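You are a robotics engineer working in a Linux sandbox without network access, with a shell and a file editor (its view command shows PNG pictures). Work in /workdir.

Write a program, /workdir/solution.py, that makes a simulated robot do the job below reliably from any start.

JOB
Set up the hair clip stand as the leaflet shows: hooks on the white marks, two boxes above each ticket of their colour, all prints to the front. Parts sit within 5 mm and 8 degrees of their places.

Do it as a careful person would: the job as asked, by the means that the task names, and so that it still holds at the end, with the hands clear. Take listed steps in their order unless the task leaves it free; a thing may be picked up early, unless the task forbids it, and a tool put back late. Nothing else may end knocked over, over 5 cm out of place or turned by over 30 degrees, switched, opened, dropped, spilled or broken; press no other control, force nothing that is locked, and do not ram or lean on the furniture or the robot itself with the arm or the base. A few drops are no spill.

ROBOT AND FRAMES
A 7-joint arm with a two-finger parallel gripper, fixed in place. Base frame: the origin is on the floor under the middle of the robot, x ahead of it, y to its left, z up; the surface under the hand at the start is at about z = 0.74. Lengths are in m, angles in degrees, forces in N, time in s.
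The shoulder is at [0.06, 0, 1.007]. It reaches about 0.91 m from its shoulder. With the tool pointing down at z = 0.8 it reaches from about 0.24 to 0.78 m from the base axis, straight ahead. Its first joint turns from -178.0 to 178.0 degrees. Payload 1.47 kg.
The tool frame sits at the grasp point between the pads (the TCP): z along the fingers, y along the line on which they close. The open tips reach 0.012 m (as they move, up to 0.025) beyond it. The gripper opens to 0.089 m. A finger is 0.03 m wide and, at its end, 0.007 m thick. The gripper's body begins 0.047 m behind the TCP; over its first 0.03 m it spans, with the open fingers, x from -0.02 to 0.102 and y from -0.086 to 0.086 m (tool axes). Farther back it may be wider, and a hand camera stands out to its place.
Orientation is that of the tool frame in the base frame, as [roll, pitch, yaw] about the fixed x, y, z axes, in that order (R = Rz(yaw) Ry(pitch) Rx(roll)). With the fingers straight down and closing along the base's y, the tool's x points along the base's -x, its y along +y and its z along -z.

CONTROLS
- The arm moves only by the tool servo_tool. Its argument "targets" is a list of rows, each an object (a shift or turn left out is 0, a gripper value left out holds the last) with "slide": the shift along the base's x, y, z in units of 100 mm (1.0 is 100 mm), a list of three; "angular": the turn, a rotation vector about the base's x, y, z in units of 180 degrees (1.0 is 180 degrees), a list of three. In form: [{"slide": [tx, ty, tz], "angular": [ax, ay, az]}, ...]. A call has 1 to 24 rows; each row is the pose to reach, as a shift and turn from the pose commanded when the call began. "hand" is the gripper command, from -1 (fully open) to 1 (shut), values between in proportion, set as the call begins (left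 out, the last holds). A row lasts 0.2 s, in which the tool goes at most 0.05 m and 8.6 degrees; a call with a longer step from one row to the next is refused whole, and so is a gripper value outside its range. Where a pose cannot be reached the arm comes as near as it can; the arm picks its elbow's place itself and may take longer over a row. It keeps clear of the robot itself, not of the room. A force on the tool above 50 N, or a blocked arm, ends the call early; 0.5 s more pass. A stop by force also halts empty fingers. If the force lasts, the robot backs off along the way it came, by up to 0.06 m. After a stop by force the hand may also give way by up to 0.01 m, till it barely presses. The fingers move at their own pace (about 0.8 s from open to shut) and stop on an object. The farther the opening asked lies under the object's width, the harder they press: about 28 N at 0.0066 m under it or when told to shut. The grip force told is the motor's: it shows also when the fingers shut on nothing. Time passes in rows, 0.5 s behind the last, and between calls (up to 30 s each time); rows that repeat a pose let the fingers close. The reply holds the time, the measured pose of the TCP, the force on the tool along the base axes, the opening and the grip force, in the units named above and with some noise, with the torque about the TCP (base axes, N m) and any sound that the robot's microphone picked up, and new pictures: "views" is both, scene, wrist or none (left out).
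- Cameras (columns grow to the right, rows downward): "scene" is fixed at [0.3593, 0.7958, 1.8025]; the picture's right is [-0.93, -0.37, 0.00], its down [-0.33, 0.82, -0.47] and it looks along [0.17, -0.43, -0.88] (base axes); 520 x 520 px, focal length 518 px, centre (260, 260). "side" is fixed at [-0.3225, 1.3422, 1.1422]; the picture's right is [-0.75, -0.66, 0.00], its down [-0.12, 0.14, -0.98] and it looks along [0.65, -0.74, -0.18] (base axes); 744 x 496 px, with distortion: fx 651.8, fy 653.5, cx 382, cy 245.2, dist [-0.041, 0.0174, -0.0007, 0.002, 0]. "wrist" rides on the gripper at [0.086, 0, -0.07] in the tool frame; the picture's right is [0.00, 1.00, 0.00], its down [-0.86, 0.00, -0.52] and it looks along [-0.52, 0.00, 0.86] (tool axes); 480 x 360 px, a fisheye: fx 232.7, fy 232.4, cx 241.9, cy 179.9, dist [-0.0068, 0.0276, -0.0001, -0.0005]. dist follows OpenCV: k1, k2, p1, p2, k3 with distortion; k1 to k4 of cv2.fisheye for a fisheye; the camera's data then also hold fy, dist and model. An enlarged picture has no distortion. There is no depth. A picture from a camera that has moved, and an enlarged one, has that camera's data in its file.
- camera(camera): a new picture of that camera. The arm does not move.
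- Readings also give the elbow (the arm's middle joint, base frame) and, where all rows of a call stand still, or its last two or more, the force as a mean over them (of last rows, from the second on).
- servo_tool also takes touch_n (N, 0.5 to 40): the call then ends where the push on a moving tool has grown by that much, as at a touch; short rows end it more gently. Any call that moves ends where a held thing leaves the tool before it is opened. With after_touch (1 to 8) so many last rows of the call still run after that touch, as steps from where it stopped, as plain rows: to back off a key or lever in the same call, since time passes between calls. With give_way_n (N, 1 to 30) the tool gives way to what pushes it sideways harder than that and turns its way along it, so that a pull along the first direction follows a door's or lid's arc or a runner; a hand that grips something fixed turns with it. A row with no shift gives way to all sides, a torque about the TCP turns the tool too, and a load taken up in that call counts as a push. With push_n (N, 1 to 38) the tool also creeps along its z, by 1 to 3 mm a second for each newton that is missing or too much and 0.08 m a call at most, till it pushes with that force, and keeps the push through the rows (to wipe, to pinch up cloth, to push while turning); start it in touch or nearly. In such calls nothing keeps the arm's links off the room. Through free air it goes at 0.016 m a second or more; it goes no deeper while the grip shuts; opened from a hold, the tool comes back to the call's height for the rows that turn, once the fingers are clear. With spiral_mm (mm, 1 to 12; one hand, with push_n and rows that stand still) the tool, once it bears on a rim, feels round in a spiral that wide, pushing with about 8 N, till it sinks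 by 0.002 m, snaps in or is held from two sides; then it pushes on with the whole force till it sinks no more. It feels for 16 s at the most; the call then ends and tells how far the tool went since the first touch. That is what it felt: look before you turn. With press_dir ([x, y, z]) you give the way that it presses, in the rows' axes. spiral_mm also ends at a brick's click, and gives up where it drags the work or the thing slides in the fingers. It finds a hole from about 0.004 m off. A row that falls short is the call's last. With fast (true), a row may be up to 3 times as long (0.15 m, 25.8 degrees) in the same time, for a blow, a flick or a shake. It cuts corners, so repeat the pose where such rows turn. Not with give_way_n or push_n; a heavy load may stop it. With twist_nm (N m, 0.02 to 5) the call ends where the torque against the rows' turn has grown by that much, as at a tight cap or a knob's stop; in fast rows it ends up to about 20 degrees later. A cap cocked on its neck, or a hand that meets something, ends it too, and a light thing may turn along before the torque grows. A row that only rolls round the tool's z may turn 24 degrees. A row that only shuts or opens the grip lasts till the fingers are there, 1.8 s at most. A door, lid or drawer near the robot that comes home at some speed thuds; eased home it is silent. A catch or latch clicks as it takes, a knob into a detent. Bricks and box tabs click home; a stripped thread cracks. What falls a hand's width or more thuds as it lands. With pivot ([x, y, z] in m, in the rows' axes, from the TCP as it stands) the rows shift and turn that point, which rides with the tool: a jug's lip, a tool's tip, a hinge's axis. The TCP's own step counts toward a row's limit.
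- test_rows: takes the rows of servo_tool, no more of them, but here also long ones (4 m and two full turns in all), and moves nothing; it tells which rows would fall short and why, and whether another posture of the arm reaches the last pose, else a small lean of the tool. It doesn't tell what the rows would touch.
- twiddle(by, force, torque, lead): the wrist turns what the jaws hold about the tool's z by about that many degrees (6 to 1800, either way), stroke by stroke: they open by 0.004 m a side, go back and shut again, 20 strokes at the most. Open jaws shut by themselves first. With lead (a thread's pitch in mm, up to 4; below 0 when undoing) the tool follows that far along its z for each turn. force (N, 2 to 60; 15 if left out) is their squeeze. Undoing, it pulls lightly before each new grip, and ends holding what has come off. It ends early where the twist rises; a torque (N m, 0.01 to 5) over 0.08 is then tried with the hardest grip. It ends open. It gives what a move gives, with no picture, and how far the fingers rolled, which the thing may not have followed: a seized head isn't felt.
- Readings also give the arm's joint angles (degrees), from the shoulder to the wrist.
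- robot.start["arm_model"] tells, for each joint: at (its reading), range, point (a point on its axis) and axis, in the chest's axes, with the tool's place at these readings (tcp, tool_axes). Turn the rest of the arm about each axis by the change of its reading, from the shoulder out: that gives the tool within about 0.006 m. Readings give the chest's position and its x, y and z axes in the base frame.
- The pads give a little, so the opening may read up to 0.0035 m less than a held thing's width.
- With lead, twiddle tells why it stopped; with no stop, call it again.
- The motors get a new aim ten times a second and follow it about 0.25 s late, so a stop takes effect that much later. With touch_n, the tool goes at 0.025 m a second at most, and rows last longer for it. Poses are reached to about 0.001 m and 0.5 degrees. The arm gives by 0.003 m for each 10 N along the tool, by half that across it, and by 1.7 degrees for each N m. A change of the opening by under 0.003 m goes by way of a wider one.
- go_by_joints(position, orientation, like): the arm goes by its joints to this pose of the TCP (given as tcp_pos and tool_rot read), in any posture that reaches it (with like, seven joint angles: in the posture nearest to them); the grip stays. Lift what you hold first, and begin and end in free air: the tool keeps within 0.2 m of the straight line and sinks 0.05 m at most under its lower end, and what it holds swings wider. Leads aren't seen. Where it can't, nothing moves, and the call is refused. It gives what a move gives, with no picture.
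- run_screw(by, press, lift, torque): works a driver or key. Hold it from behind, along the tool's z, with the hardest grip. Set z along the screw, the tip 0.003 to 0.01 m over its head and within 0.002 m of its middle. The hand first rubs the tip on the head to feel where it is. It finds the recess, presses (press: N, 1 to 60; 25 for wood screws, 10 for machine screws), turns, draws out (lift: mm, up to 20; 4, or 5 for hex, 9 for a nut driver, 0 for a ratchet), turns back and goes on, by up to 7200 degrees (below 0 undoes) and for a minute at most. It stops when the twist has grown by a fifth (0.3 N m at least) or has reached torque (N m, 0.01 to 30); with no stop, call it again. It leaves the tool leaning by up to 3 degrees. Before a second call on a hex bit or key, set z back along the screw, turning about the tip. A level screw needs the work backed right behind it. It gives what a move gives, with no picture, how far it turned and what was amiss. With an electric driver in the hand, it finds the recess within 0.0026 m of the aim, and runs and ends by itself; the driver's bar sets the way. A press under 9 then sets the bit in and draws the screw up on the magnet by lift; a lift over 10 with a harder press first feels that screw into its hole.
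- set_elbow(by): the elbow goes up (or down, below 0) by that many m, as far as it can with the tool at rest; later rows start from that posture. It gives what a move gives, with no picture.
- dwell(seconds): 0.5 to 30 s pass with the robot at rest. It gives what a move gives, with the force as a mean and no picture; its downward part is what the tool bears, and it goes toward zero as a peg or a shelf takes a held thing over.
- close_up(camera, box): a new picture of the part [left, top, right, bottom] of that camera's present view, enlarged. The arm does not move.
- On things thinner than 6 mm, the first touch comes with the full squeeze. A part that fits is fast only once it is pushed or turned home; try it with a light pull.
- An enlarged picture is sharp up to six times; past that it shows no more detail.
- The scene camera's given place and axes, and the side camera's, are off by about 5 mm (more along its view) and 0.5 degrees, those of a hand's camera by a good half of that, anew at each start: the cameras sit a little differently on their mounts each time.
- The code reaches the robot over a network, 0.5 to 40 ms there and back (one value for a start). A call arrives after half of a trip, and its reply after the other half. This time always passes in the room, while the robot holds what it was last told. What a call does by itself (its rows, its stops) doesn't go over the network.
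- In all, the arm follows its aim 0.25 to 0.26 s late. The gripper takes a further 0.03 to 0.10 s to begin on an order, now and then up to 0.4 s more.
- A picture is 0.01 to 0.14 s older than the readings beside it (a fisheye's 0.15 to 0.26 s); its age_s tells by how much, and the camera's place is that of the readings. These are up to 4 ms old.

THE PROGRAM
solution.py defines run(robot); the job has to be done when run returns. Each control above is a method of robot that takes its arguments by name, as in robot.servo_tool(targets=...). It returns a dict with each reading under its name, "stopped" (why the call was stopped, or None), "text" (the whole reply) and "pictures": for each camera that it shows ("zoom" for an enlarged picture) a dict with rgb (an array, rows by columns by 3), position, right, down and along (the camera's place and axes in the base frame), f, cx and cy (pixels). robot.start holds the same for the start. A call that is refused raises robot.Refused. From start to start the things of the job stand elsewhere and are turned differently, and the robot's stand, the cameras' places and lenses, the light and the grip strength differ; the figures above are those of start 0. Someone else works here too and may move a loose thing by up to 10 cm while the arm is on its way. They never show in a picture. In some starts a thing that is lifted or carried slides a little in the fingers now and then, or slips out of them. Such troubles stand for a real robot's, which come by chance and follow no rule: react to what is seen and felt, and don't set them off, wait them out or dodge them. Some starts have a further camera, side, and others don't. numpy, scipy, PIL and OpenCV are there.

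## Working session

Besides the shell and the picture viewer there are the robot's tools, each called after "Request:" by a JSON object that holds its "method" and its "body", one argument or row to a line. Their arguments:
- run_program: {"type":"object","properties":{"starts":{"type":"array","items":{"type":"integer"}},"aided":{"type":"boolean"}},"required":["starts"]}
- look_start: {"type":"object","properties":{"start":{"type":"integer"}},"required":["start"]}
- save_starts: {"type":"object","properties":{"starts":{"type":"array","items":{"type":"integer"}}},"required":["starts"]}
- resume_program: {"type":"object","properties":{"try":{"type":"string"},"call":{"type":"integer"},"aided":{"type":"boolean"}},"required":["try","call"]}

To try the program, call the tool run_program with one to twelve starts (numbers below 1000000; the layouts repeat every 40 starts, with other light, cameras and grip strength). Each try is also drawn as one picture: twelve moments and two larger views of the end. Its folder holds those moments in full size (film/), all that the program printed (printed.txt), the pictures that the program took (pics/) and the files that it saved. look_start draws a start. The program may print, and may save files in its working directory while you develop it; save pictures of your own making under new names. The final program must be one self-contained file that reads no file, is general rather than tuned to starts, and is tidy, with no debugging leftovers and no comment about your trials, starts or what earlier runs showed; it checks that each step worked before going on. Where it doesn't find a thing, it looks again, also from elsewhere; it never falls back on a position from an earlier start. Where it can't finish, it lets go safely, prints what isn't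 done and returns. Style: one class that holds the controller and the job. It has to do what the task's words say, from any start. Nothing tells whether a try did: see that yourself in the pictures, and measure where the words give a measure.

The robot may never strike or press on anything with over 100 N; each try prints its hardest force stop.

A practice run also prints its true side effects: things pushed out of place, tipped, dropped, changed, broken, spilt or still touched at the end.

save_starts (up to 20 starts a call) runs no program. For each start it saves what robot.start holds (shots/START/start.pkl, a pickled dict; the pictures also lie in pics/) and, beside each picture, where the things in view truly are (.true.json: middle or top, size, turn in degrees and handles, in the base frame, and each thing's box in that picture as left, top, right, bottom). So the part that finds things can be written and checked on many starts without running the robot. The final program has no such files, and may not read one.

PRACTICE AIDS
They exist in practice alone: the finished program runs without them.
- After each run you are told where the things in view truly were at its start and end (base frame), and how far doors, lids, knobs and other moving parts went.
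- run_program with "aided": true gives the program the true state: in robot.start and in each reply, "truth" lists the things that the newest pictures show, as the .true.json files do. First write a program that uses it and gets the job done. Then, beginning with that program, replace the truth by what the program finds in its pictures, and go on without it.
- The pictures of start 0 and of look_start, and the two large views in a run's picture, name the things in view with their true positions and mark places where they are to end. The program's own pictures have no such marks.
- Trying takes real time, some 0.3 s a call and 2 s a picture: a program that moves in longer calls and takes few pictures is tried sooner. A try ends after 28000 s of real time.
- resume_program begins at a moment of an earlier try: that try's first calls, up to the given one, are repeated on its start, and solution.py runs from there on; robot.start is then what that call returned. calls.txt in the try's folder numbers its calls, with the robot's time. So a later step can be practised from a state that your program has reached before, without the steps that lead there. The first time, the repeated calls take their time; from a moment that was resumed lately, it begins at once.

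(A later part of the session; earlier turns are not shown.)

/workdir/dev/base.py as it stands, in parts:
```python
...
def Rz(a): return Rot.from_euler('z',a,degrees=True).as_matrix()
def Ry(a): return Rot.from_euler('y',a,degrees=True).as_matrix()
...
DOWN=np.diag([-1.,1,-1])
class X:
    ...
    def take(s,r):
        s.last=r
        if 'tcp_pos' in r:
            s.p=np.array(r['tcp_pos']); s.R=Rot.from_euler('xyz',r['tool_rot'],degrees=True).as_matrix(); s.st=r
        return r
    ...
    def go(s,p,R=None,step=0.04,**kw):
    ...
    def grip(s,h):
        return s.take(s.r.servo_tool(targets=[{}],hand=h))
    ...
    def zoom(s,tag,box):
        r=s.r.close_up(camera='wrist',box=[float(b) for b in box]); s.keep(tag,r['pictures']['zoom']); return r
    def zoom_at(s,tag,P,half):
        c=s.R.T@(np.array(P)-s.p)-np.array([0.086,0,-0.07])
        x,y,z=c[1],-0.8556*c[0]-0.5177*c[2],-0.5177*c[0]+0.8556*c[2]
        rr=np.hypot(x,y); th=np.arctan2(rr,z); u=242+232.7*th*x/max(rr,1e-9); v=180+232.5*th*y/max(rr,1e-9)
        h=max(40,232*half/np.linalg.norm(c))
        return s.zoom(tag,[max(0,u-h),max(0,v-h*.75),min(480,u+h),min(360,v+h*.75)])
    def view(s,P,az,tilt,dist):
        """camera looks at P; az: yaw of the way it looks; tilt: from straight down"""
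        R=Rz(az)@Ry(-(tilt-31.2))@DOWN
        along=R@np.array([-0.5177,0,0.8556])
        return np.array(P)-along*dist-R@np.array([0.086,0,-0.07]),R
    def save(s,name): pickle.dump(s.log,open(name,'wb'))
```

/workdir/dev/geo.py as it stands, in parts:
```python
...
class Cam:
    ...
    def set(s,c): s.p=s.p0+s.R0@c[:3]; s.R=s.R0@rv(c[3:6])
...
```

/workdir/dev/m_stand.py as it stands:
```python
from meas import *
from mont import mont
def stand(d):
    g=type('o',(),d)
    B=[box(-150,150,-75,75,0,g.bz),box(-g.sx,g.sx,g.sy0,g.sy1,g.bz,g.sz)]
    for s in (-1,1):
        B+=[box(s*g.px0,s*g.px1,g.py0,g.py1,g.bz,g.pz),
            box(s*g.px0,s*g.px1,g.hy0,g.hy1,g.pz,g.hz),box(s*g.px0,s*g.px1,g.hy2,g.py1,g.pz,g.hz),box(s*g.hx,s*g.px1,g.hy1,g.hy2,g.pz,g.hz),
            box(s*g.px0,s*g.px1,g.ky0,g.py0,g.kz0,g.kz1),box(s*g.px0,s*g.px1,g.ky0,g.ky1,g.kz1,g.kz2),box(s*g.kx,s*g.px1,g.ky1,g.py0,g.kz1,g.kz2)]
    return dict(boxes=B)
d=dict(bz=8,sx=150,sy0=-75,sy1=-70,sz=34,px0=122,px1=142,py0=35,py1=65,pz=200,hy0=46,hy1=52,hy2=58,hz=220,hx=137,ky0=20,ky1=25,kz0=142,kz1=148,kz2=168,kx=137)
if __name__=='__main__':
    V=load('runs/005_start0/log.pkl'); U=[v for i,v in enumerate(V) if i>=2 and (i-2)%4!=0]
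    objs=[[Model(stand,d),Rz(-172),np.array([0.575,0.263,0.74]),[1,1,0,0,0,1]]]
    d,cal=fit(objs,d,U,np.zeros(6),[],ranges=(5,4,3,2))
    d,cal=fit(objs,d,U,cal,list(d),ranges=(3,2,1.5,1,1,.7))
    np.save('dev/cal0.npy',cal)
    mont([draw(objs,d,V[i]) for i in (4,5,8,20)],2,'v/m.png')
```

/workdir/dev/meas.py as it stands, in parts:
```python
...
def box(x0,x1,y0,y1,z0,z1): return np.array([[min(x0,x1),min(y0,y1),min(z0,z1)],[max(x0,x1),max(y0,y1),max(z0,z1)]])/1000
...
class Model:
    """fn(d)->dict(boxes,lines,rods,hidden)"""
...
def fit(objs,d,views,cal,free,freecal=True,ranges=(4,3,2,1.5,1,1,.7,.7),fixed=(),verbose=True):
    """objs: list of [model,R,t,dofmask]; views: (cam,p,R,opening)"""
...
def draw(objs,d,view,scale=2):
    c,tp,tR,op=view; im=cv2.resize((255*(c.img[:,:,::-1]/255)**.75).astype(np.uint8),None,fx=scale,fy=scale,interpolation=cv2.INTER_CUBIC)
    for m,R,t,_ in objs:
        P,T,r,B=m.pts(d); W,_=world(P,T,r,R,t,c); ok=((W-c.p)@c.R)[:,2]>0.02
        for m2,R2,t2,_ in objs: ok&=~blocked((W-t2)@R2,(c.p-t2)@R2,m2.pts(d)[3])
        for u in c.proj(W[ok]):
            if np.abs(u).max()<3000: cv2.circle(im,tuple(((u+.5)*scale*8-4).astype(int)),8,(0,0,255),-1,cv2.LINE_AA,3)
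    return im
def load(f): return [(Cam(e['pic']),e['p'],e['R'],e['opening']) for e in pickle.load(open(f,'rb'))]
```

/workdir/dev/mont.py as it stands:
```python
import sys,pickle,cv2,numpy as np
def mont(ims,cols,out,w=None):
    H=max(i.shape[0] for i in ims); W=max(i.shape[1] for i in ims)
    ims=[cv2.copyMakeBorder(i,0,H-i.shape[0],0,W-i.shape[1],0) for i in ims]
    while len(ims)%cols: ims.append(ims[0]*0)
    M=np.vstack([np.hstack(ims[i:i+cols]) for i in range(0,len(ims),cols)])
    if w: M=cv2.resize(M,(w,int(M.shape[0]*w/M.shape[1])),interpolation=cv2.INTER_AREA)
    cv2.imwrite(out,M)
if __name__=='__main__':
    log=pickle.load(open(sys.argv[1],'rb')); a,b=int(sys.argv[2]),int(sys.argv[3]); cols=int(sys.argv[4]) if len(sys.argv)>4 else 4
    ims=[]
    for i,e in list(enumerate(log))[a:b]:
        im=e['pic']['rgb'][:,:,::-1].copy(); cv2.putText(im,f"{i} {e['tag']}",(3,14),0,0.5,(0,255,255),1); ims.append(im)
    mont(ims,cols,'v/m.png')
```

View /workdir/v/m.png

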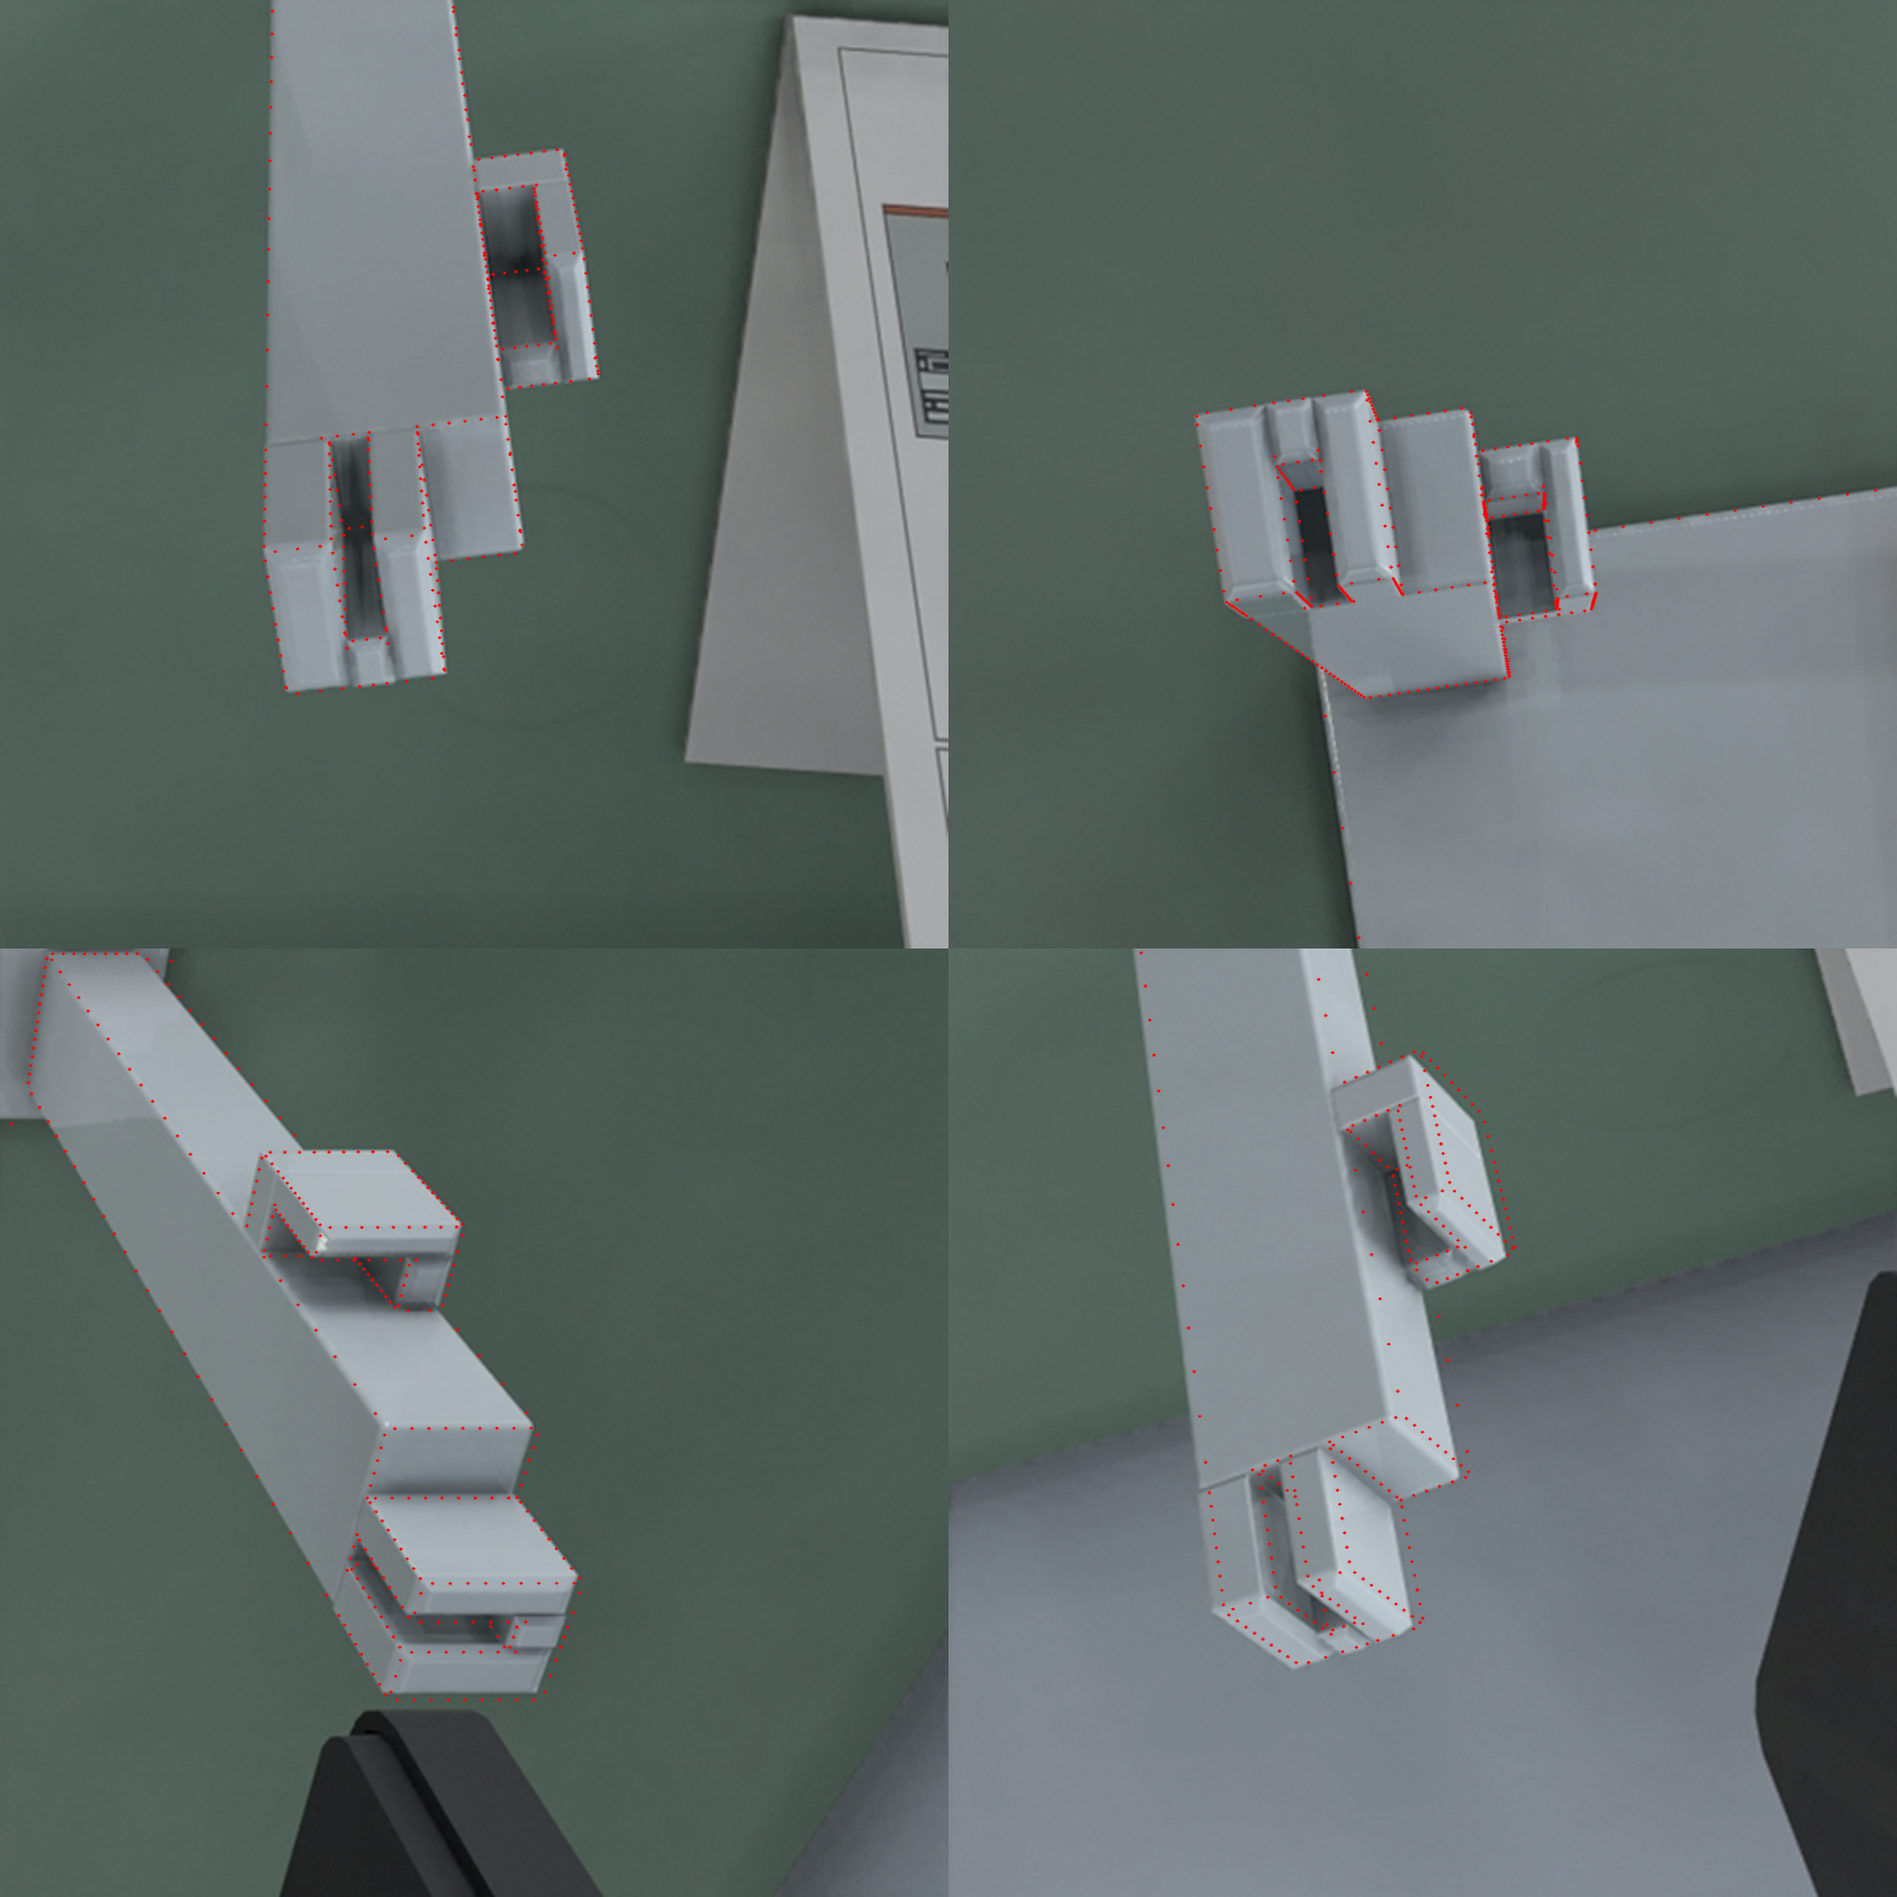

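```bash
cd /workdir; cat dev/base.py > solution.py; cat >> solution.py <<'EOF'
def run(robot):
    x=X(robot)
    def rest(): x.take(robot.dwell(seconds=0.5))
    S=np.array([0.575,0.263,0.74]); RS=Rz(-172)
    L=lambda *a:S+RS@np.array(a)
    for i,(az,tilt,d) in enumerate([(0,31,0.26),(-40,45,0.26),(-82,31,0.24),(-82,50,0.24),(-130,31,0.22),(-172,31,0.2),(-220,31,0.24),(-262,40,0.26),(-310,45,0.26)]):
        x.go(*x.view(L(0,0.04,0.17),az,tilt,d))
        if i==1:
            for k in range(3):
                x.zoom_at('lat',L(-0.135,0.04,0.19),0.04); print(x.log[-1]['pic']['position'],x.log[-1]['pic']['along']); time.sleep(0.15)
        rest()
        x.zoom_at('stand%d_all'%i,L(0,-0.02,0.03),0.17)
        x.zoom_at('stand%d_l'%i,L(-0.135,0.04,0.185),0.045)
        x.zoom_at('stand%d_r'%i,L(0.135,0.04,0.185),0.045)
    x.go([0.45,0.43,1.05])
    H=np.array([0.442,0.439,0.775])
    for i,(az,tilt,d) in enumerate([(-236,35,0.2),(-191,50,0.2),(-146,40,0.18),(-101,45,0.18),(-56,40,0.18),(-11,60,0.18),(-11,20,0.18)]):
        x.go(*x.view(H,az,tilt,d)); rest()
        x.zoom_at('hk%d_all'%i,H,0.11)
        x.zoom_at('hk%d'%i,H,0.05)
    x.go([0.5,0.5,1.05])
    x.go([0.63,0.42,0.95],Rz(10)@Ry(-20)@DOWN); rest()
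    x.zoom_at('leafz',[0.75,0.41,0.79],0.08)
    x.zoom_at('leafz',[0.75,0.41,0.79],0.05)
    x.go([0.55,0.45,1.05])
    x.go([0.4,0.1,1.08],Rz(-60)@DOWN)
    H=np.array([0.417,-0.094,0.81])
    for i,(az,tilt,d) in enumerate([(-15,50,0.2),(-50,40,0.2),(-98,40,0.2),(-140,35,0.2),(-188,45,0.2)]):
        x.go(*x.view(H,az,tilt,d)); rest()
        x.zoom_at('box%d_all'%i,H,0.12)
        x.zoom_at('box%d'%i,[0.373,-0.088,0.81],0.05)
    x.go([0.4,0.1,1.0])
    for h in (-1,-0.6,-0.26,0.3,0.64,1):
        x.grip(h); rest()
        x.zoom('w %.4f'%x.st['opening'],[122,160,362,340])
    x.save('log.pkl')
EOF
```

```text
(no output)
```

Request:
{"method": "run_program", "body": {
  "starts": [0],
  "aided": true
}}

```text
start 0: the program ran to its end; ended at 92 s after 123 calls; force stops 0; side effects: none; picture: runs/007_start0/film.png
truly, at the start (base frame, m): peg stand middle [0.575, 0.263, 0.85], turned -172.0 degrees; hook bar middle [0.502, 0.601, 0.755], turned 2.0 degrees; header sign middle [0.517, -0.244, 0.775], turned -166.0 degrees; bar hook middle [0.358, 0.424, 0.752], turned -54.0 degrees; hair clip box middle [0.417, -0.094, 0.794], turned -98.0 degrees; hair clip box middle [0.548, -0.112, 0.794], turned -98.0 degrees; bar hook middle [0.442, 0.439, 0.773], turned -11.0 degrees; hair clip box middle [0.373, -0.088, 0.794], turned -98.0 degrees; hair clip box middle [0.504, -0.106, 0.794], turned -98.0 degrees; bar hook middle [0.496, 0.429, 0.773], turned -11.0 degrees; hair clip box middle [0.461, -0.1, 0.794], turned -98.0 degrees; hair clip box middle [0.591, -0.118, 0.794], turned -98.0 degrees
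truly, at the end (base frame, m): peg stand middle [0.575, 0.263, 0.85], turned -172.0 degrees; hook bar middle [0.502, 0.601, 0.755], turned 2.0 degrees; header sign middle [0.517, -0.244, 0.775], turned -166.0 degrees; bar hook middle [0.358, 0.424, 0.752], turned -54.0 degrees; hair clip box middle [0.417, -0.094, 0.794], turned -98.0 degrees; hair clip box middle [0.548, -0.112, 0.794], turned -98.0 degrees; bar hook middle [0.442, 0.439, 0.773], turned -11.0 degrees; hair clip box middle [0.373, -0.088, 0.794], turned -98.0 degrees; hair clip box middle [0.504, -0.106, 0.794], turned -98.0 degrees; bar hook middle [0.496, 0.429, 0.773], turned -11.0 degrees; hair clip box middle [0.461, -0.1, 0.794], turned -98.0 degrees; hair clip box middle [0.591, -0.118, 0.794], turned -98.0 degrees; slotted carton middle [0.482, -0.103, 0.756], turned -98.0 degrees; sign holder middle [0.517, -0.244, 0.75], turned 14.0 degrees
.2] [-0.06 -0.08 -0.  ] [51.6, 27.2, -37.8, 76.0, 16.5, 82.0, -35.2]
go [0.5976 0.2258 1.0112] err [1.  0.4 0.4] [-0.  -0.  -0.4] [57.0, 27.9, -46.1, 81.0, 20.0, 79.3, 3.0]
go [0.6095 0.1991 1.0455] err [-0.1 -0.4  0. ] [ 0.02 -0.28  0.1 ] [57.8, 30.9, -54.9, 74.9, 24.8, 86.1, 45.4]
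go [0.5905 0.1527 1.0532] err [1.  0.1 0.3] [ 0.07  0.21 -0.17] [61.1, 25.7, -64.0, 84.0, 31.8, 86.5, 78.6]
go [0.5269 0.1594 1.0465] err [-1.4  0.8  0. ] [ 0.22 -0.05 -0.08] [117.3, 21.7, -111.9, 113.1, 32.5, 67.8, 125.1]
go [0.45 0.43 1.05] err [ 1.2 -0.4 -1.2] [-0.22  0.05 -0.32] [112.2, 34.1, -84.8, 94.2, 40.4, 71.2, 153.0]
go [0.4555 0.4189 0.8747] err [-0.1  0.9  0.9] [-0.11  0.17  0.11] [89.1, 38.0, -55.0, 97.1, 38.5, 64.4, 77.8]
go [0.4903 0.4296 0.8651] err [-0.1 -0.8  0.9] [ 0.35 -0.17  0.07] [63.0, 48.8, -38.8, 70.3, 40.9, 86.1, 33.0]
go [0.4585 0.4502 0.8569] err [-0.5  0.8 -1.6] [-0.41  0.08  0.35] [71.6, 44.2, -34.9, 77.7, 25.6, 75.1, -0.3]
go [0.4472 0.4655 0.8549] err [ 0.3 -0.6  0.7] [0.15 0.27 0.03] [70.7, 46.9, -29.0, 70.9, 14.2, 78.9, -35.6]
go [0.4308 0.4555 0.8569] err [-0.8  0.5  0.5] [ 0.19 -0.11  0.03] [73.2, 33.0, -24.0, 93.1, 5.2, 59.0, -74.3]
go [0.3961 0.4479 0.8452] err [ 0.3 -0.  -0.9] [-0.09  0.02 -0.15] [87.6, 24.3, -29.1, 115.2, -26.7, 37.5, -86.7]
go [0.4511 0.4372 0.8588] err [-0.6 -0.1  1.1] [ 0.1  -0.02  0.38] [54.0, 33.7, -11.8, 88.0, 17.2, 66.4, -133.5]
go [0.5  0.5  1.05] err [ -8.6 -15.8 -42.1] [ 0.17 -0.13 -0.04] [45.9, 58.3, -7.3, 20.8, 15.8, 107.3, -123.7]
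go [0.63 0.42 0.95] err [-3.4  0.9 -0.5] [ 0.08  0.11 -0.27] [43.8, 35.6, -6.6, 76.4, -7.2, 50.9, -147.1]
go [0.55 0.45 1.05] err [1.  1.6 0.3] [0. 0. 0.] [49.9, 25.5, -5.0, 75.2, -10.4, 63.2, -140.7]
go [0.4  0.1  1.08] err [ 2.  -0.5  1.9] [0.02 0.36 0.3 ] [39.0, -24.8, -17.9, 120.8, -7.3, 83.4, -96.7]
go [ 0.3695 -0.0813  0.9001] err [-3.5  0.2 -2.6] [ 0.25 -0.17 -0.  ] [23.1, -50.6, -43.5, 166.2, -49.3, 44.8, -145.3]
go [ 0.3959 -0.0689  0.9072] err [ 1.7  0.8 -0.2] [ 0.06 -0.08  0.02] [29.3, -30.7, -36.9, 151.9, -31.4, 51.4, -115.0]
go [ 0.4216 -0.0615  0.9072] err [ 0.2 -0.1  0.6] [ 0.01  0.1  -0.02] [25.2, -17.1, -29.2, 142.5, -20.8, 55.3, -72.5]
go [ 0.4355 -0.0784  0.9097] err [-0.5 -0.8  0.1] [ 0.14 -0.01 -0.01] [19.7, -12.1, -29.3, 137.5, -10.4, 56.0, -42.8]
go [ 0.4578 -0.0997  0.904 ] err [ 0.6  0.  -0.3] [-0.08  0.11 -0.08] [16.0, 4.3, -30.0, 121.5, 0.6, 68.6, -6.4]
go [0.4 0.1 1. ] err [-3.  -2.2 -0.1] [-0.22 -0.17 -0.05] [31.4, -14.0, -16.6, 123.9, 1.2, 82.2, 23.6]
```

```bash
cd /workdir; head -8 runs/007_start0/printed.txt; cat > dev/m_stand2.py <<'EOF'
from m_stand import *
log=pickle.load(open('runs/007_start0/log.pkl','rb')); V=load('runs/007_start0/log.pkl')
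print([(i,e['tag']) for i,e in enumerate(log)])
I=[i for i,e in enumerate(log) if e['tag'].startswith('stand')]; U=[V[i] for i in I]
objs=[[Model(stand,d),Rz(-172.4),np.array([0.575,0.263,0.74]),[1,1,0,0,0,1]]]
d,cal=fit(objs,d,U,np.zeros(6),[],ranges=(5,4,3,2))
d,cal=fit(objs,d,U,cal,list(d),ranges=(3,2,1.5,1,1,.7,.7,.7))
np.save('dev/cal0.npy',cal)
# per-station pose with the common calibration
for k in range(0,len(U),3):
    o=[[objs[0][0],objs[0][1].copy(),objs[0][2].copy(),[1,1,1,0,0,1]]]
    fit(o,d,U[k:k+3],cal,[],freecal=False,ranges=(2,1,.7),verbose=False)
    print(k//3,(o[0][2]-objs[0][2])*1000,Rot.from_matrix(o[0][1]@objs[0][1].T).as_rotvec()*57.3)
mont([draw(objs,d,V[i],1.5) for i in (7,8,10,17,20,26)],3,'v/m.png')
EOF
time python3 dev/m_stand2.py
```

```text
go [0.5325 0.2234 1.0626] err [-0.9 -0.6 -0.5] [ 0.  -0.2 -0. ] [48.7, 9.3, -26.0, 91.1, 4.1, 80.6, -157.7]
go [0.5166 0.2771 1.0465] err [ 0.2 -0.5  0.2] [ 0.48  0.12 -0.03] [58.2, 8.1, -23.4, 96.6, -10.2, 72.5, -102.1]
[0.4401 0.3413 1.095 ] [ 0.5408 -0.4478 -0.7121]
[0.4401 0.3413 1.0951] [ 0.5409 -0.4476 -0.7122]
[0.4401 0.3413 1.0952] [ 0.541  -0.4475 -0.7121]
go [0.5753 0.2608 1.0455] err [ 0.7  2.5 -1.1] [-0.44  0.24  0.1 ] [49.5, 23.6, -30.2, 76.3, 11.6, 83.5, -78.1]
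go [0.5695 0.3024 1.0258] err [-0.5 -1.5  0.2] [ 0.19  0.12 -0.33] [55.6, 35.7, -30.5, 62.3, -0.1, 92.9, -68.7]
go [0.5982 0.2444 1.0283] err [ 0.1 -0.2  1.2] [-0.06 -0.08 -0.  ] [51.6, 27.2, -37.8, 76.0, 16.5, 82.0, -35.2]
[(0, 'stand0_all'), (1, 'stand0_l'), (2, 'stand0_r'), (3, 'lat'), (4, 'lat'), (5, 'lat'), (6, 'stand1_all'), (7, 'stand1_l'), (8, 'stand1_r'), (9, 'stand2_all'), (10, 'stand2_l'), (11, 'stand2_r'), (12, 'stand3_all'), (13, 'stand3_l'), (14, 'stand3_r'), (15, 'stand4_all'), (16, 'stand4_l'), (17, 'stand4_r'), (18, 'stand5_all'), (19, 'stand5_l'), (20, 'stand5_r'), (21, 'stand6_all'), (22, 'stand6_l'), (23, 'stand6_r'), (24, 'stand7_all'), (25, 'stand7_l'), (26, 'stand7_r'), (27, 'stand8_all'), (28, 'stand8_l'), (29, 'stand8_r'), (30, 'hk0_all'), (31, 'hk0'), (32, 'hk1_all'), (33, 'hk1'), (34, 'hk2_all'), (35, 'hk2'), (36, 'hk3_all'), (37, 'hk3'), (38, 'hk4_all'), (39, 'hk4'), (40, 'hk5_all'), (41, 'hk5'), (42, 'hk6_all'), (43, 'hk6'), (44, 'leafz'), (45, 'leafz'), (46, 'box0_all'), (47, 'box0'), (48, 'box1_all'), (49, 'box1'), (50, 'box2_all'), (51, 'box2'), (52, 'box3_all'), (53, 'box3'), (54, 'box4_all'), (55, 'box4'), (56, 'w 0.0888'), (57, 'w 0.0709'), (58, 'w 0.0560'), (59, 'w 0.0307'), (60, 'w 0.0159'), (61, 'w 0.0000')]
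n 8014 med 0.7716394018643359 cal [ 0.6163  0.6103  4.7267  4.3955 -3.0526  3.4937]
{}
[0.5748 0.2636 0.74  ] [   0.        0.     -172.2754]
n 7893 med 0.4140874670737437 cal [ 1.1392  0.355   3.6431  2.5493 -5.0012  5.468 ]
{'bz': 9.69, 'sx': 150.0, 'sy0': -75.34, 'sy1': -69.5, 'sz': 35.75, 'px0': 122.27, 'px1': 143.38, 'py0': 34.83, 'py1': 65.91, 'pz': 200.32, 'hy0': 46.18, 'hy1': 52.58, 'hy2': 57.78, 'hz': 219.05, 'hx': 136.7, 'ky0': 20.44, 'ky1': 25.8, 'kz0': 142.29, 'kz1': 150.46, 'kz2': 168.01, 'kx': 136.65}
[0.5749 0.2639 0.74  ] [   0.        0.     -172.4251]
0 [ 0.0087 -0.131   0.1986] [0.     0.     0.0104]
1 [ 0.0945  0.0773 -0.0087] [ 0.      0.     -0.0311]
2 [-0.0034  0.124   0.0337] [0.     0.     0.0319]
3 [0.1013 0.0107 0.1311] [ 0.      0.     -0.0343]
4 [-0.1161 -0.0177  0.0074] [0.     0.     0.0024]
5 [0.0614 0.0567 0.    ] [ 0.      0.     -0.0179]
6 [ 0.009   0.078  -0.2544] [0.     0.     0.0308]
7 [-0.0629  0.1262 -0.166 ] [0.     0.     0.0392]
8 [-0.145  -0.1167  0.1013] [ 0.      0.     -0.0042]
real	0m10.867s
user	0m17.515s
sys	0m0.254s
```

```bash
cd /workdir; cat > dev/m_hook.py <<'EOF'
from meas import *
from mont import mont
cal=np.load('dev/cal0.npy'); V=load('runs/007_start0/log.pkl')
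# origin: middle of the clip's top face
def hook(d):
    g=type('o',(),d)
    B=[box(-g.w,g.w,-g.t,g.t,-g.tt,0),box(-g.w,g.w,-g.t,-g.ti,-g.hf,-g.tt),box(-g.w,g.w,g.ti,g.t,-g.hb,-g.tt)]
    return dict(boxes=B,rods=[((0,-g.t,g.z0),(0,g.y1,g.z1),g.r),((0,g.y1,g.z1),(0,g.y2,g.z2),g.r)],lines=[((-1,g.y2,g.z2),(1,g.y2,g.z2))][:0])
def holder(d):
    g=type('o',(),d)
    return dict(boxes=[box(-g.hx,g.hx,g.hy0,g.hy1,0,g.hbz),box(-g.wx,g.wx,-g.wy,g.wy,g.hbz,g.wz)])
d=dict(w=13,t=8,ti=4.5,tt=3,hf=30,hb=27,z0=-22,y1=-80,z1=-17,y2=-89,z2=-13,r=1.75,hx=85,hy0=-50,hy1=30,hbz=6,wx=85,wy=4,wz=45)
if __name__=='__main__':
    U=V[30:44]
    for c,*_ in V: c.set(cal)
    R=Rz(-11); m=Model(hook,d,0.0012)
    objs=[[m,R,np.array([0.442,0.439,0.788])+R@[0,0.0405,0],[1,1,1,1,1,1]],[m,R,np.array([0.496,0.429,0.788])+R@[0,0.0405,0],[1,1,1,1,1,1]],
      [Model(holder,d,0.003),R,np.array([0.442,0.439,0.74])+R@[0,0.0405,0],[1,1,0,0,0,1]]]
    mont([draw(objs,d,V[i],1.3) for i in (30,33,35,37,41,43)],3,'v/m.png')
EOF
time python3 dev/m_hook.py
```

```text
real	0m0.802s
user	0m0.858s
sys	0m0.121s
```

View /workdir/v/m.png

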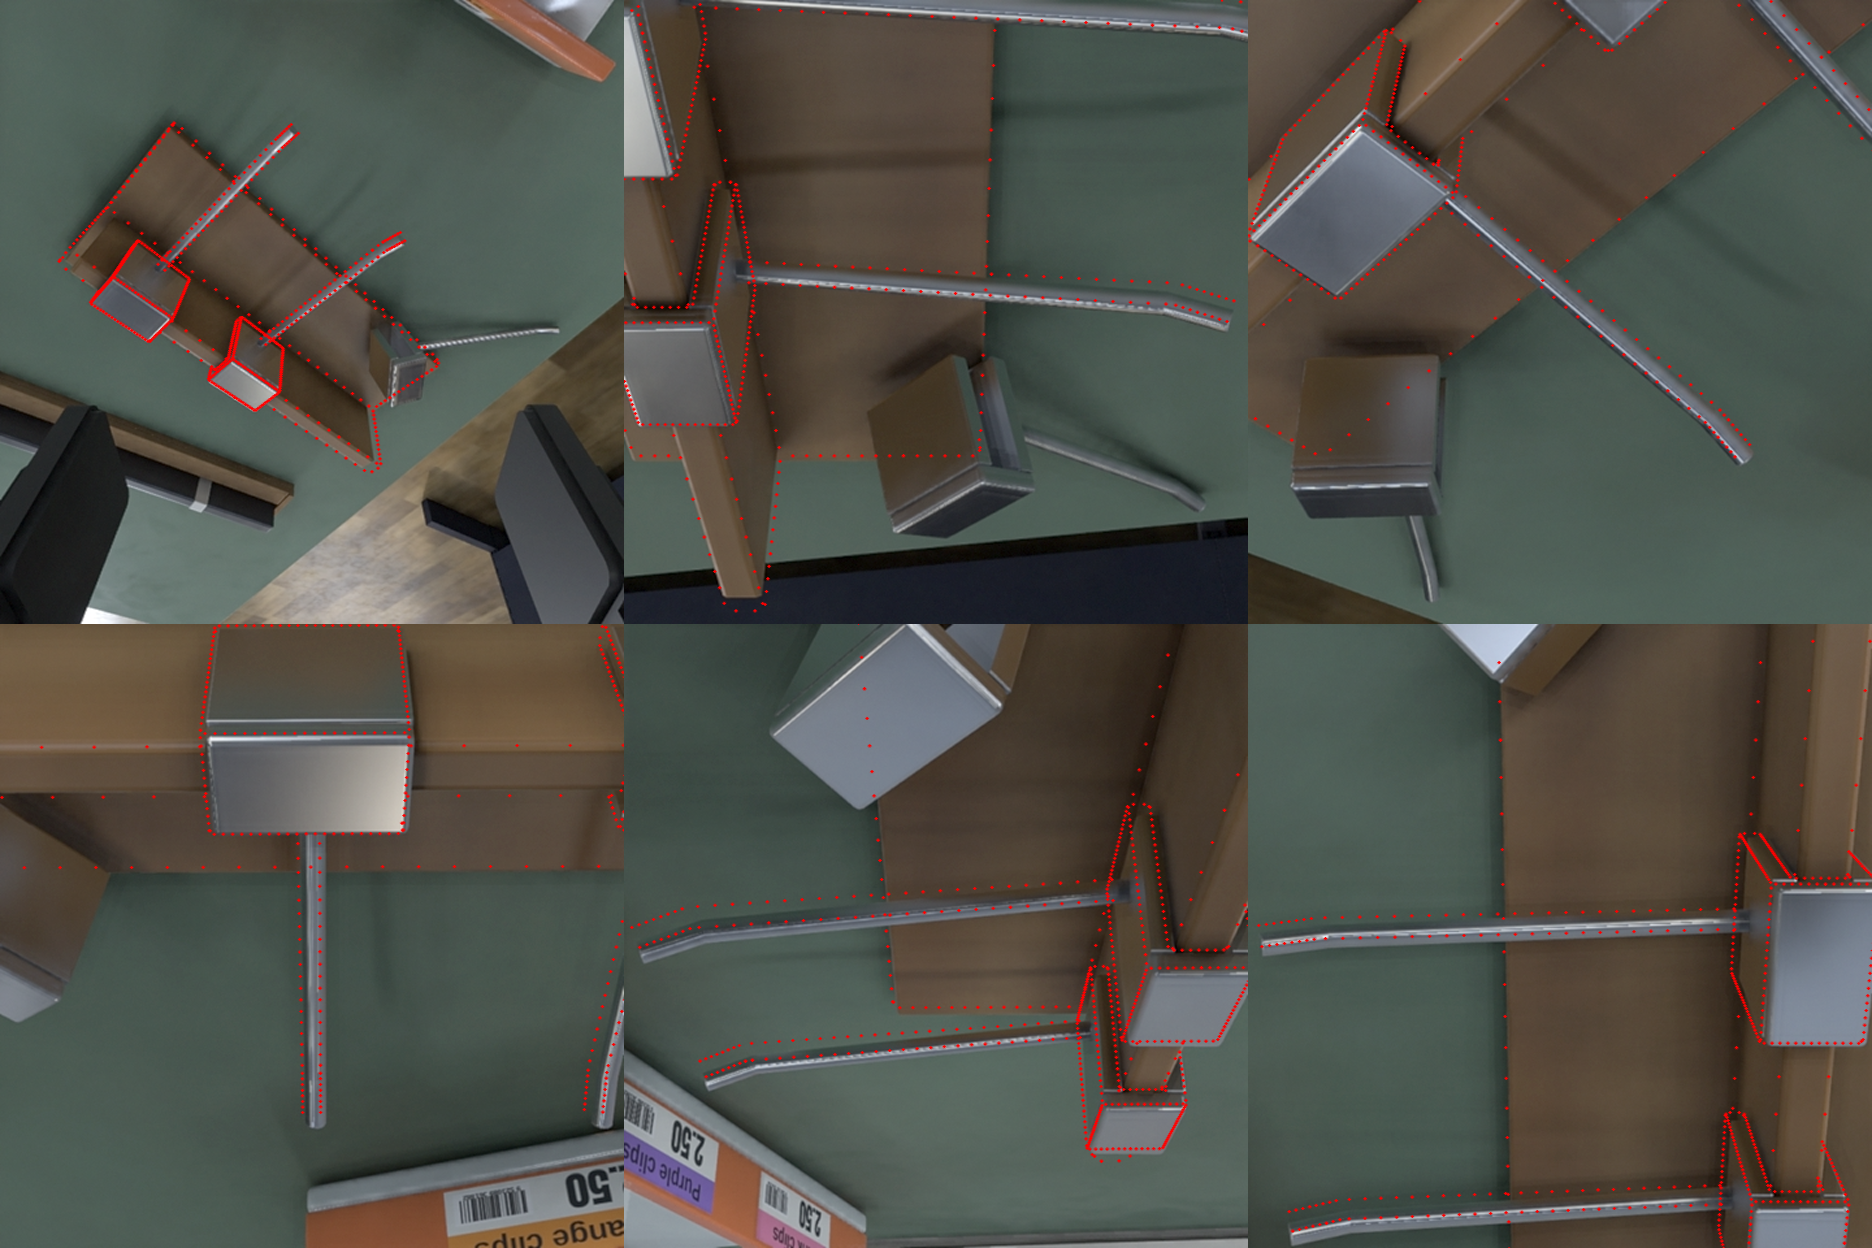

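```bash
cd /workdir; cat > dev/m_hook2.py <<'EOF'
from m_hook import *
d.update(z0=-20.5,z1=-13,z2=-9,y1=-78,y2=-87.5,wz=44)
U=V[30:44]
R=Rz(-11); m=Model(hook,d,0.0012); Rt=R@rv([0.017,0,0])
objs=[[m,Rt,np.array([0.442,0.439,0.788])+R@[0.0005,0.0405,0],[1,1,1,1,1,1]],[m,Rt,np.array([0.496,0.429,0.788])+R@[0,0.0405,0],[1,1,1,1,1,1]],
  [Model(holder,d,0.003),R,np.array([0.442,0.439,0.74])+R@[0,0.0405,0],[1,1,0,0,0,1]],
  [m,Rz(-54)@rv([0.297,0,0]),np.array([0.358,0.424,0.752])+Rz(-54)@rv([0.297,0,0])@[0,0.0405,0.015],[1,1,1,1,1,1]]]
d,_=fit(objs,d,U,cal,['z0','z1','z2'],freecal=False,ranges=(3,2,2))
d,_=fit(objs,d,U,cal,[k for k in d if k not in('y2',)],freecal=False,ranges=(2,1.5,1,1,.7,.7))
mont([draw(objs,d,V[i],1.3) for i in (30,33,41)],3,'v/m1.png')
R,t=objs[0][1:3]
print('tip',(tri([(V[33][0],np.array([1229-624,322])/1.3),(V[35][0],np.array([1747-1248,459])/1.3),(V[41][0],np.array([642,954-624])/1.3),(V[37][0],np.array([317,1123-624])/1.3)])[0]-t)@R)
def bx(d):
    g=type('o',(),d); a=np.linspace(0,2*np.pi,25)
    L=[((g.hr*np.cos(a[i]),s*g.tt,g.hz+g.hr*np.sin(a[i])),(g.hr*np.cos(a[i+1]),s*g.tt,g.hz+g.hr*np.sin(a[i+1]))) for i in range(24) for s in(-1,1)]
    return dict(boxes=[box(-g.w,g.w,-g.t,g.t,0,g.h),box(-g.tw,g.tw,-g.tt,g.tt,g.h,g.H)],lines=L)
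def carton(d):
    g=type('o',(),d); return dict(boxes=[box(-g.cx,g.cx,-g.cy,g.cy,0,g.cz)])
d=dict(w=28,t=8,h=75,H=101,tw=28,tt=1,hr=6,hz=88,cx=33.5,cy=133,cz=32)
m=Model(bx,d,0.002); R=Rz(-98)
objs=[[m,R,np.array([x,y,0.744]),[1,1,0,1,1,1]] for x,y in [(0.373,-0.088),(0.417,-0.094),(0.461,-0.1),(0.504,-0.106)]]+[[Model(carton,d,0.004),R,np.array([0.482,-0.103,0.74]),[1,1,0,0,0,1]]]
U=V[46:56]
d,_=fit(objs,d,U,cal,list(d),freecal=False,ranges=(3,2,2,1.5,1,1,.7,.7))
mont([cv2.imread('v/m1.png'),np.hstack([draw(objs,d,V[i],1.3) for i in (47,51,55)])],1,'v/m.png')
EOF
time python3 dev/m_hook2.py
```

```text
n 9987 med 0.7515946368532331 cal [ 1.1392  0.355   3.6431  2.5493 -5.0012  5.468 ]
{'z0': -22.53, 'z1': -13.91, 'z2': -10.08}
[0.4502 0.4792 0.7889] [  0.4304  -0.5502 -10.599 ]
[0.5044 0.4688 0.789 ] [  0.6946  -0.1613 -10.4951]
[0.4502 0.4792 0.74  ] [  0.       0.     -10.9524]
[0.3858 0.4445 0.7784] [ 17.272   -0.5629 -54.3123]
n 9892 med 0.5326673387573164 cal [ 1.1392  0.355   3.6431  2.5493 -5.0012  5.468 ]
{'w': 12.89, 't': 7.71, 'ti': 4.02, 'tt': 3.29, 'hf': 28.81, 'hb': 26.77, 'z0': -21.83, 'y1': -77.9, 'z1': -13.77, 'z2': -10.06, 'r': 1.16, 'hx': 85.15, 'hy0': -50.1, 'hy1': 30.13, 'hbz': 7.73, 'wx': 84.26, 'wy': 3.76, 'wz': 44.51}
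[0.4501 0.4792 0.7888] [  0.5797  -0.9752 -10.5958]
[0.5044 0.4687 0.7889] [  0.553   -0.5419 -10.5159]
[0.4501 0.4792 0.74  ] [  0.       0.     -10.9074]
[0.3862 0.4445 0.7784] [ 16.8773  -0.276  -54.0703]
tip [ 0.0043 -0.0473  0.0094]
n 6167 med 0.42658727331777446 cal [ 1.1392  0.355   3.6431  2.5493 -5.0012  5.468 ]
{'w': 27.73, 't': 7.83, 'h': 72.27, 'H': 101.17, 'tw': 27.98, 'tt': 0.95, 'hr': 5.61, 'hz': 88.98, 'cx': 33.35, 'cy': 128.19, 'cz': 32.35}
[ 0.374  -0.0866  0.744 ] [  0.2461   0.1561 -98.0454]
[ 0.4174 -0.0931  0.744 ] [  0.1146  -0.0422 -97.877 ]
[ 0.4614 -0.0994  0.744 ] [  0.2751  -0.1026 -97.9093]
[ 0.5049 -0.1053  0.744 ] [  0.1388   0.0284 -97.8996]
[ 0.4778 -0.1015  0.74  ] [  0.       0.     -98.0697]
real	0m24.195s
user	0m35.248s
sys	0m0.223s
```

View /workdir/v/m.png

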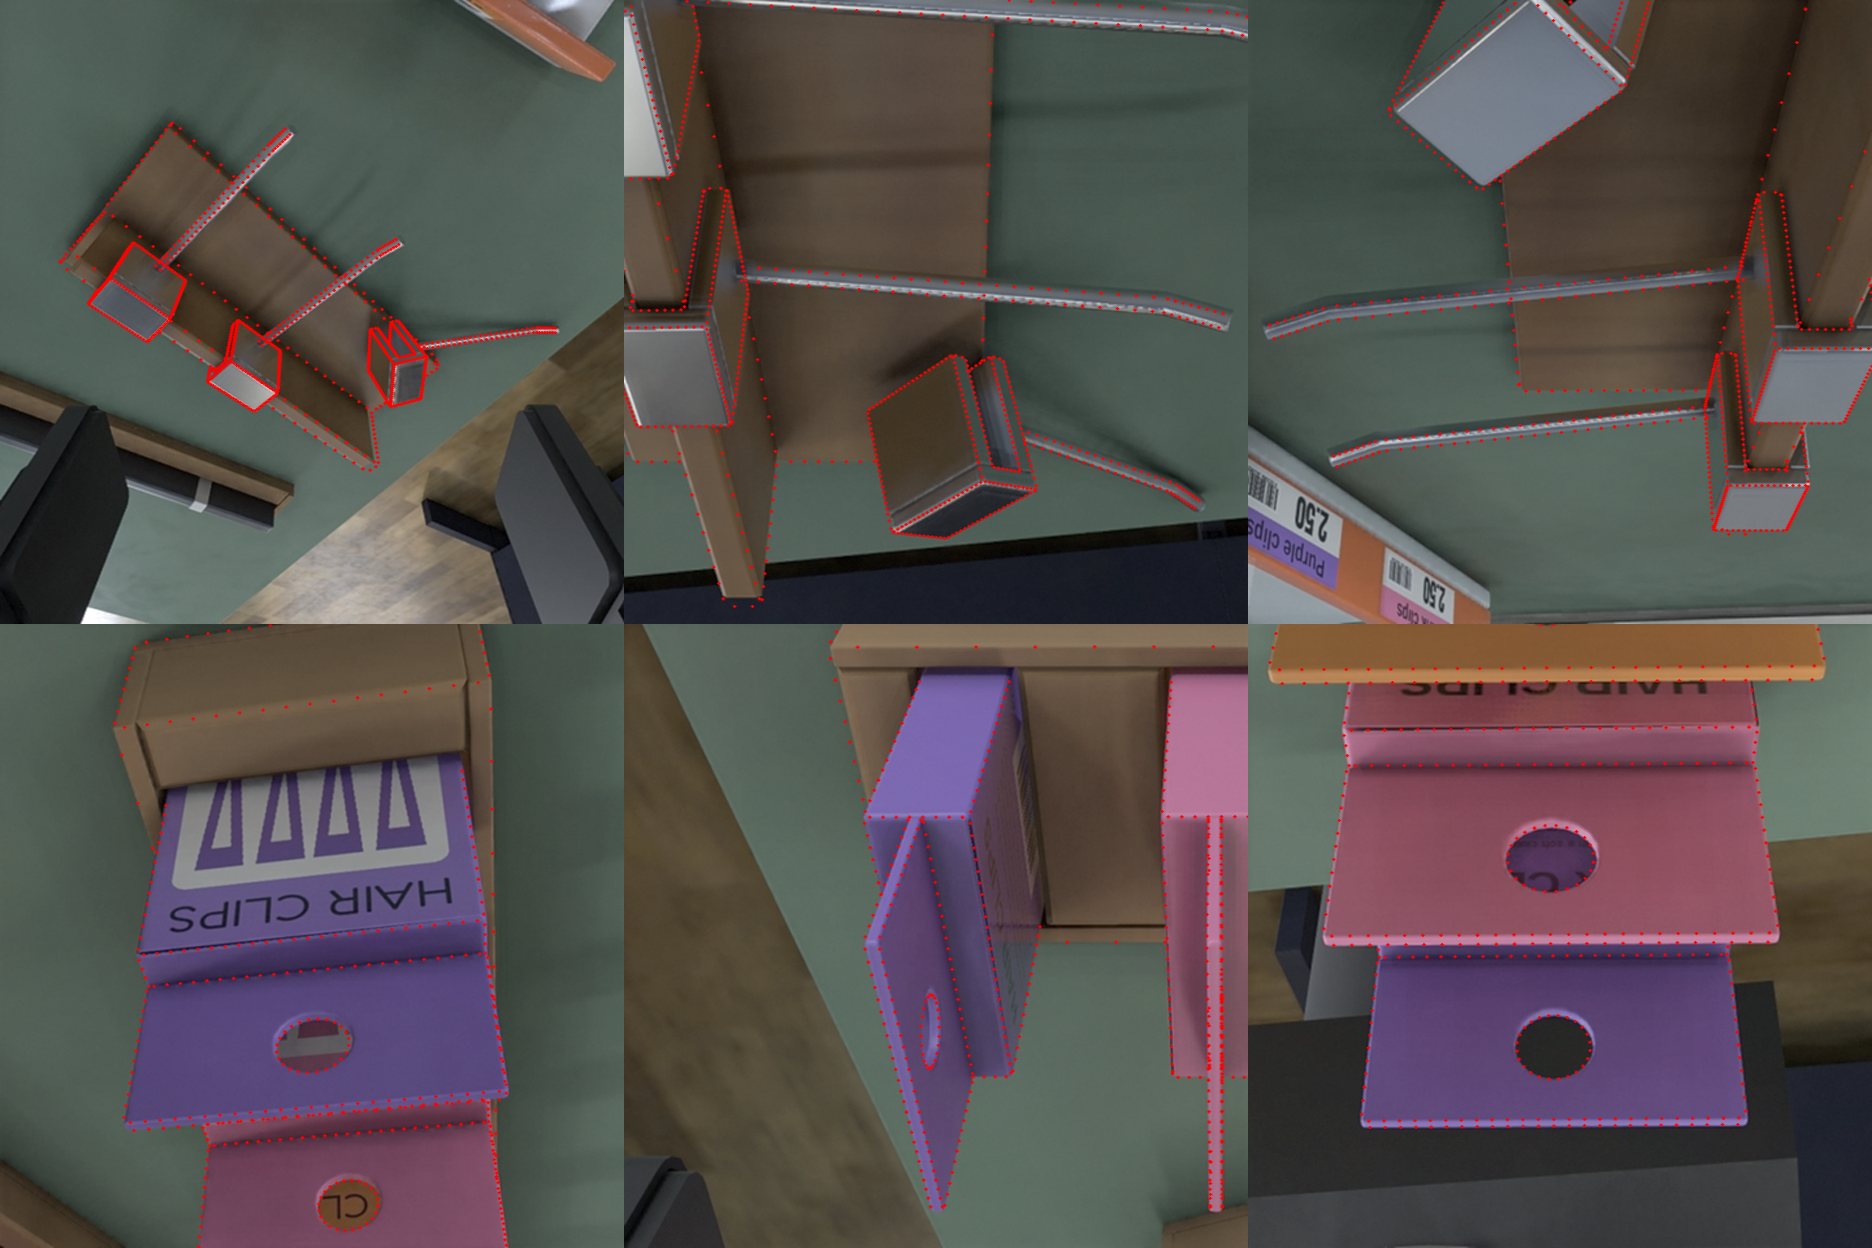

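```bash
cd /workdir; python3 - <<'EOF'
import sys; sys.path.insert(0,'dev')
from m_hook import *
R=Rot.from_euler('xyz',[0.58,-0.5,-10.6],degrees=True).as_matrix(); t=np.array([0.4501,0.4792,0.7888])
P,e=tri([(V[33][0],np.array([1229-624,322])/1.3),(V[35][0],np.array([1747-1248,459])/1.3),(V[41][0],np.array([642-624,954-624])/1.3),(V[37][0],np.array([317,1123-624])/1.3)]);print('tip',(P-t)@R*1000,e)
P,e=tri([(V[33][0],np.array([1162-624,305])/1.3),(V[41][0],np.array([703-624,937-624])/1.3),(V[35][0],np.array([1710-1248,422])/1.3)]);print('bend',(P-t)@R*1000,e)
P,e=tri([(V[33][0],np.array([738-624,270])/1.3),(V[41][0],np.array([1130-624,891-624])/1.3),(V[43][0],np.array([1750-1248,921-624])/1.3)]);print('root',(P-t)@R*1000,e)
mont([cv2.resize(V[i][0].img[:,:,::-1],None,fx=1.9,fy=1.9,interpolation=cv2.INTER_CUBIC) for i in (44,45)],2,'v/m.png')
EOF
```

```text
tip [  0.239  -89.1115  -9.7903] [array([0.7, 0.1]), array([-0.7, -0.7]), array([-0.7,  1.2]), array([-0.2, -0.7])]
bend [  0.1008 -79.0439 -13.1974] [array([2.5, 1.7]), array([0.3, 0.7]), array([-1.2, -2.4])]
root [ -0.3879  -7.0896 -22.5687] [array([-2.6,  0.1]), array([-1.8,  0.3]), array([-0.8, -0.7])]
```

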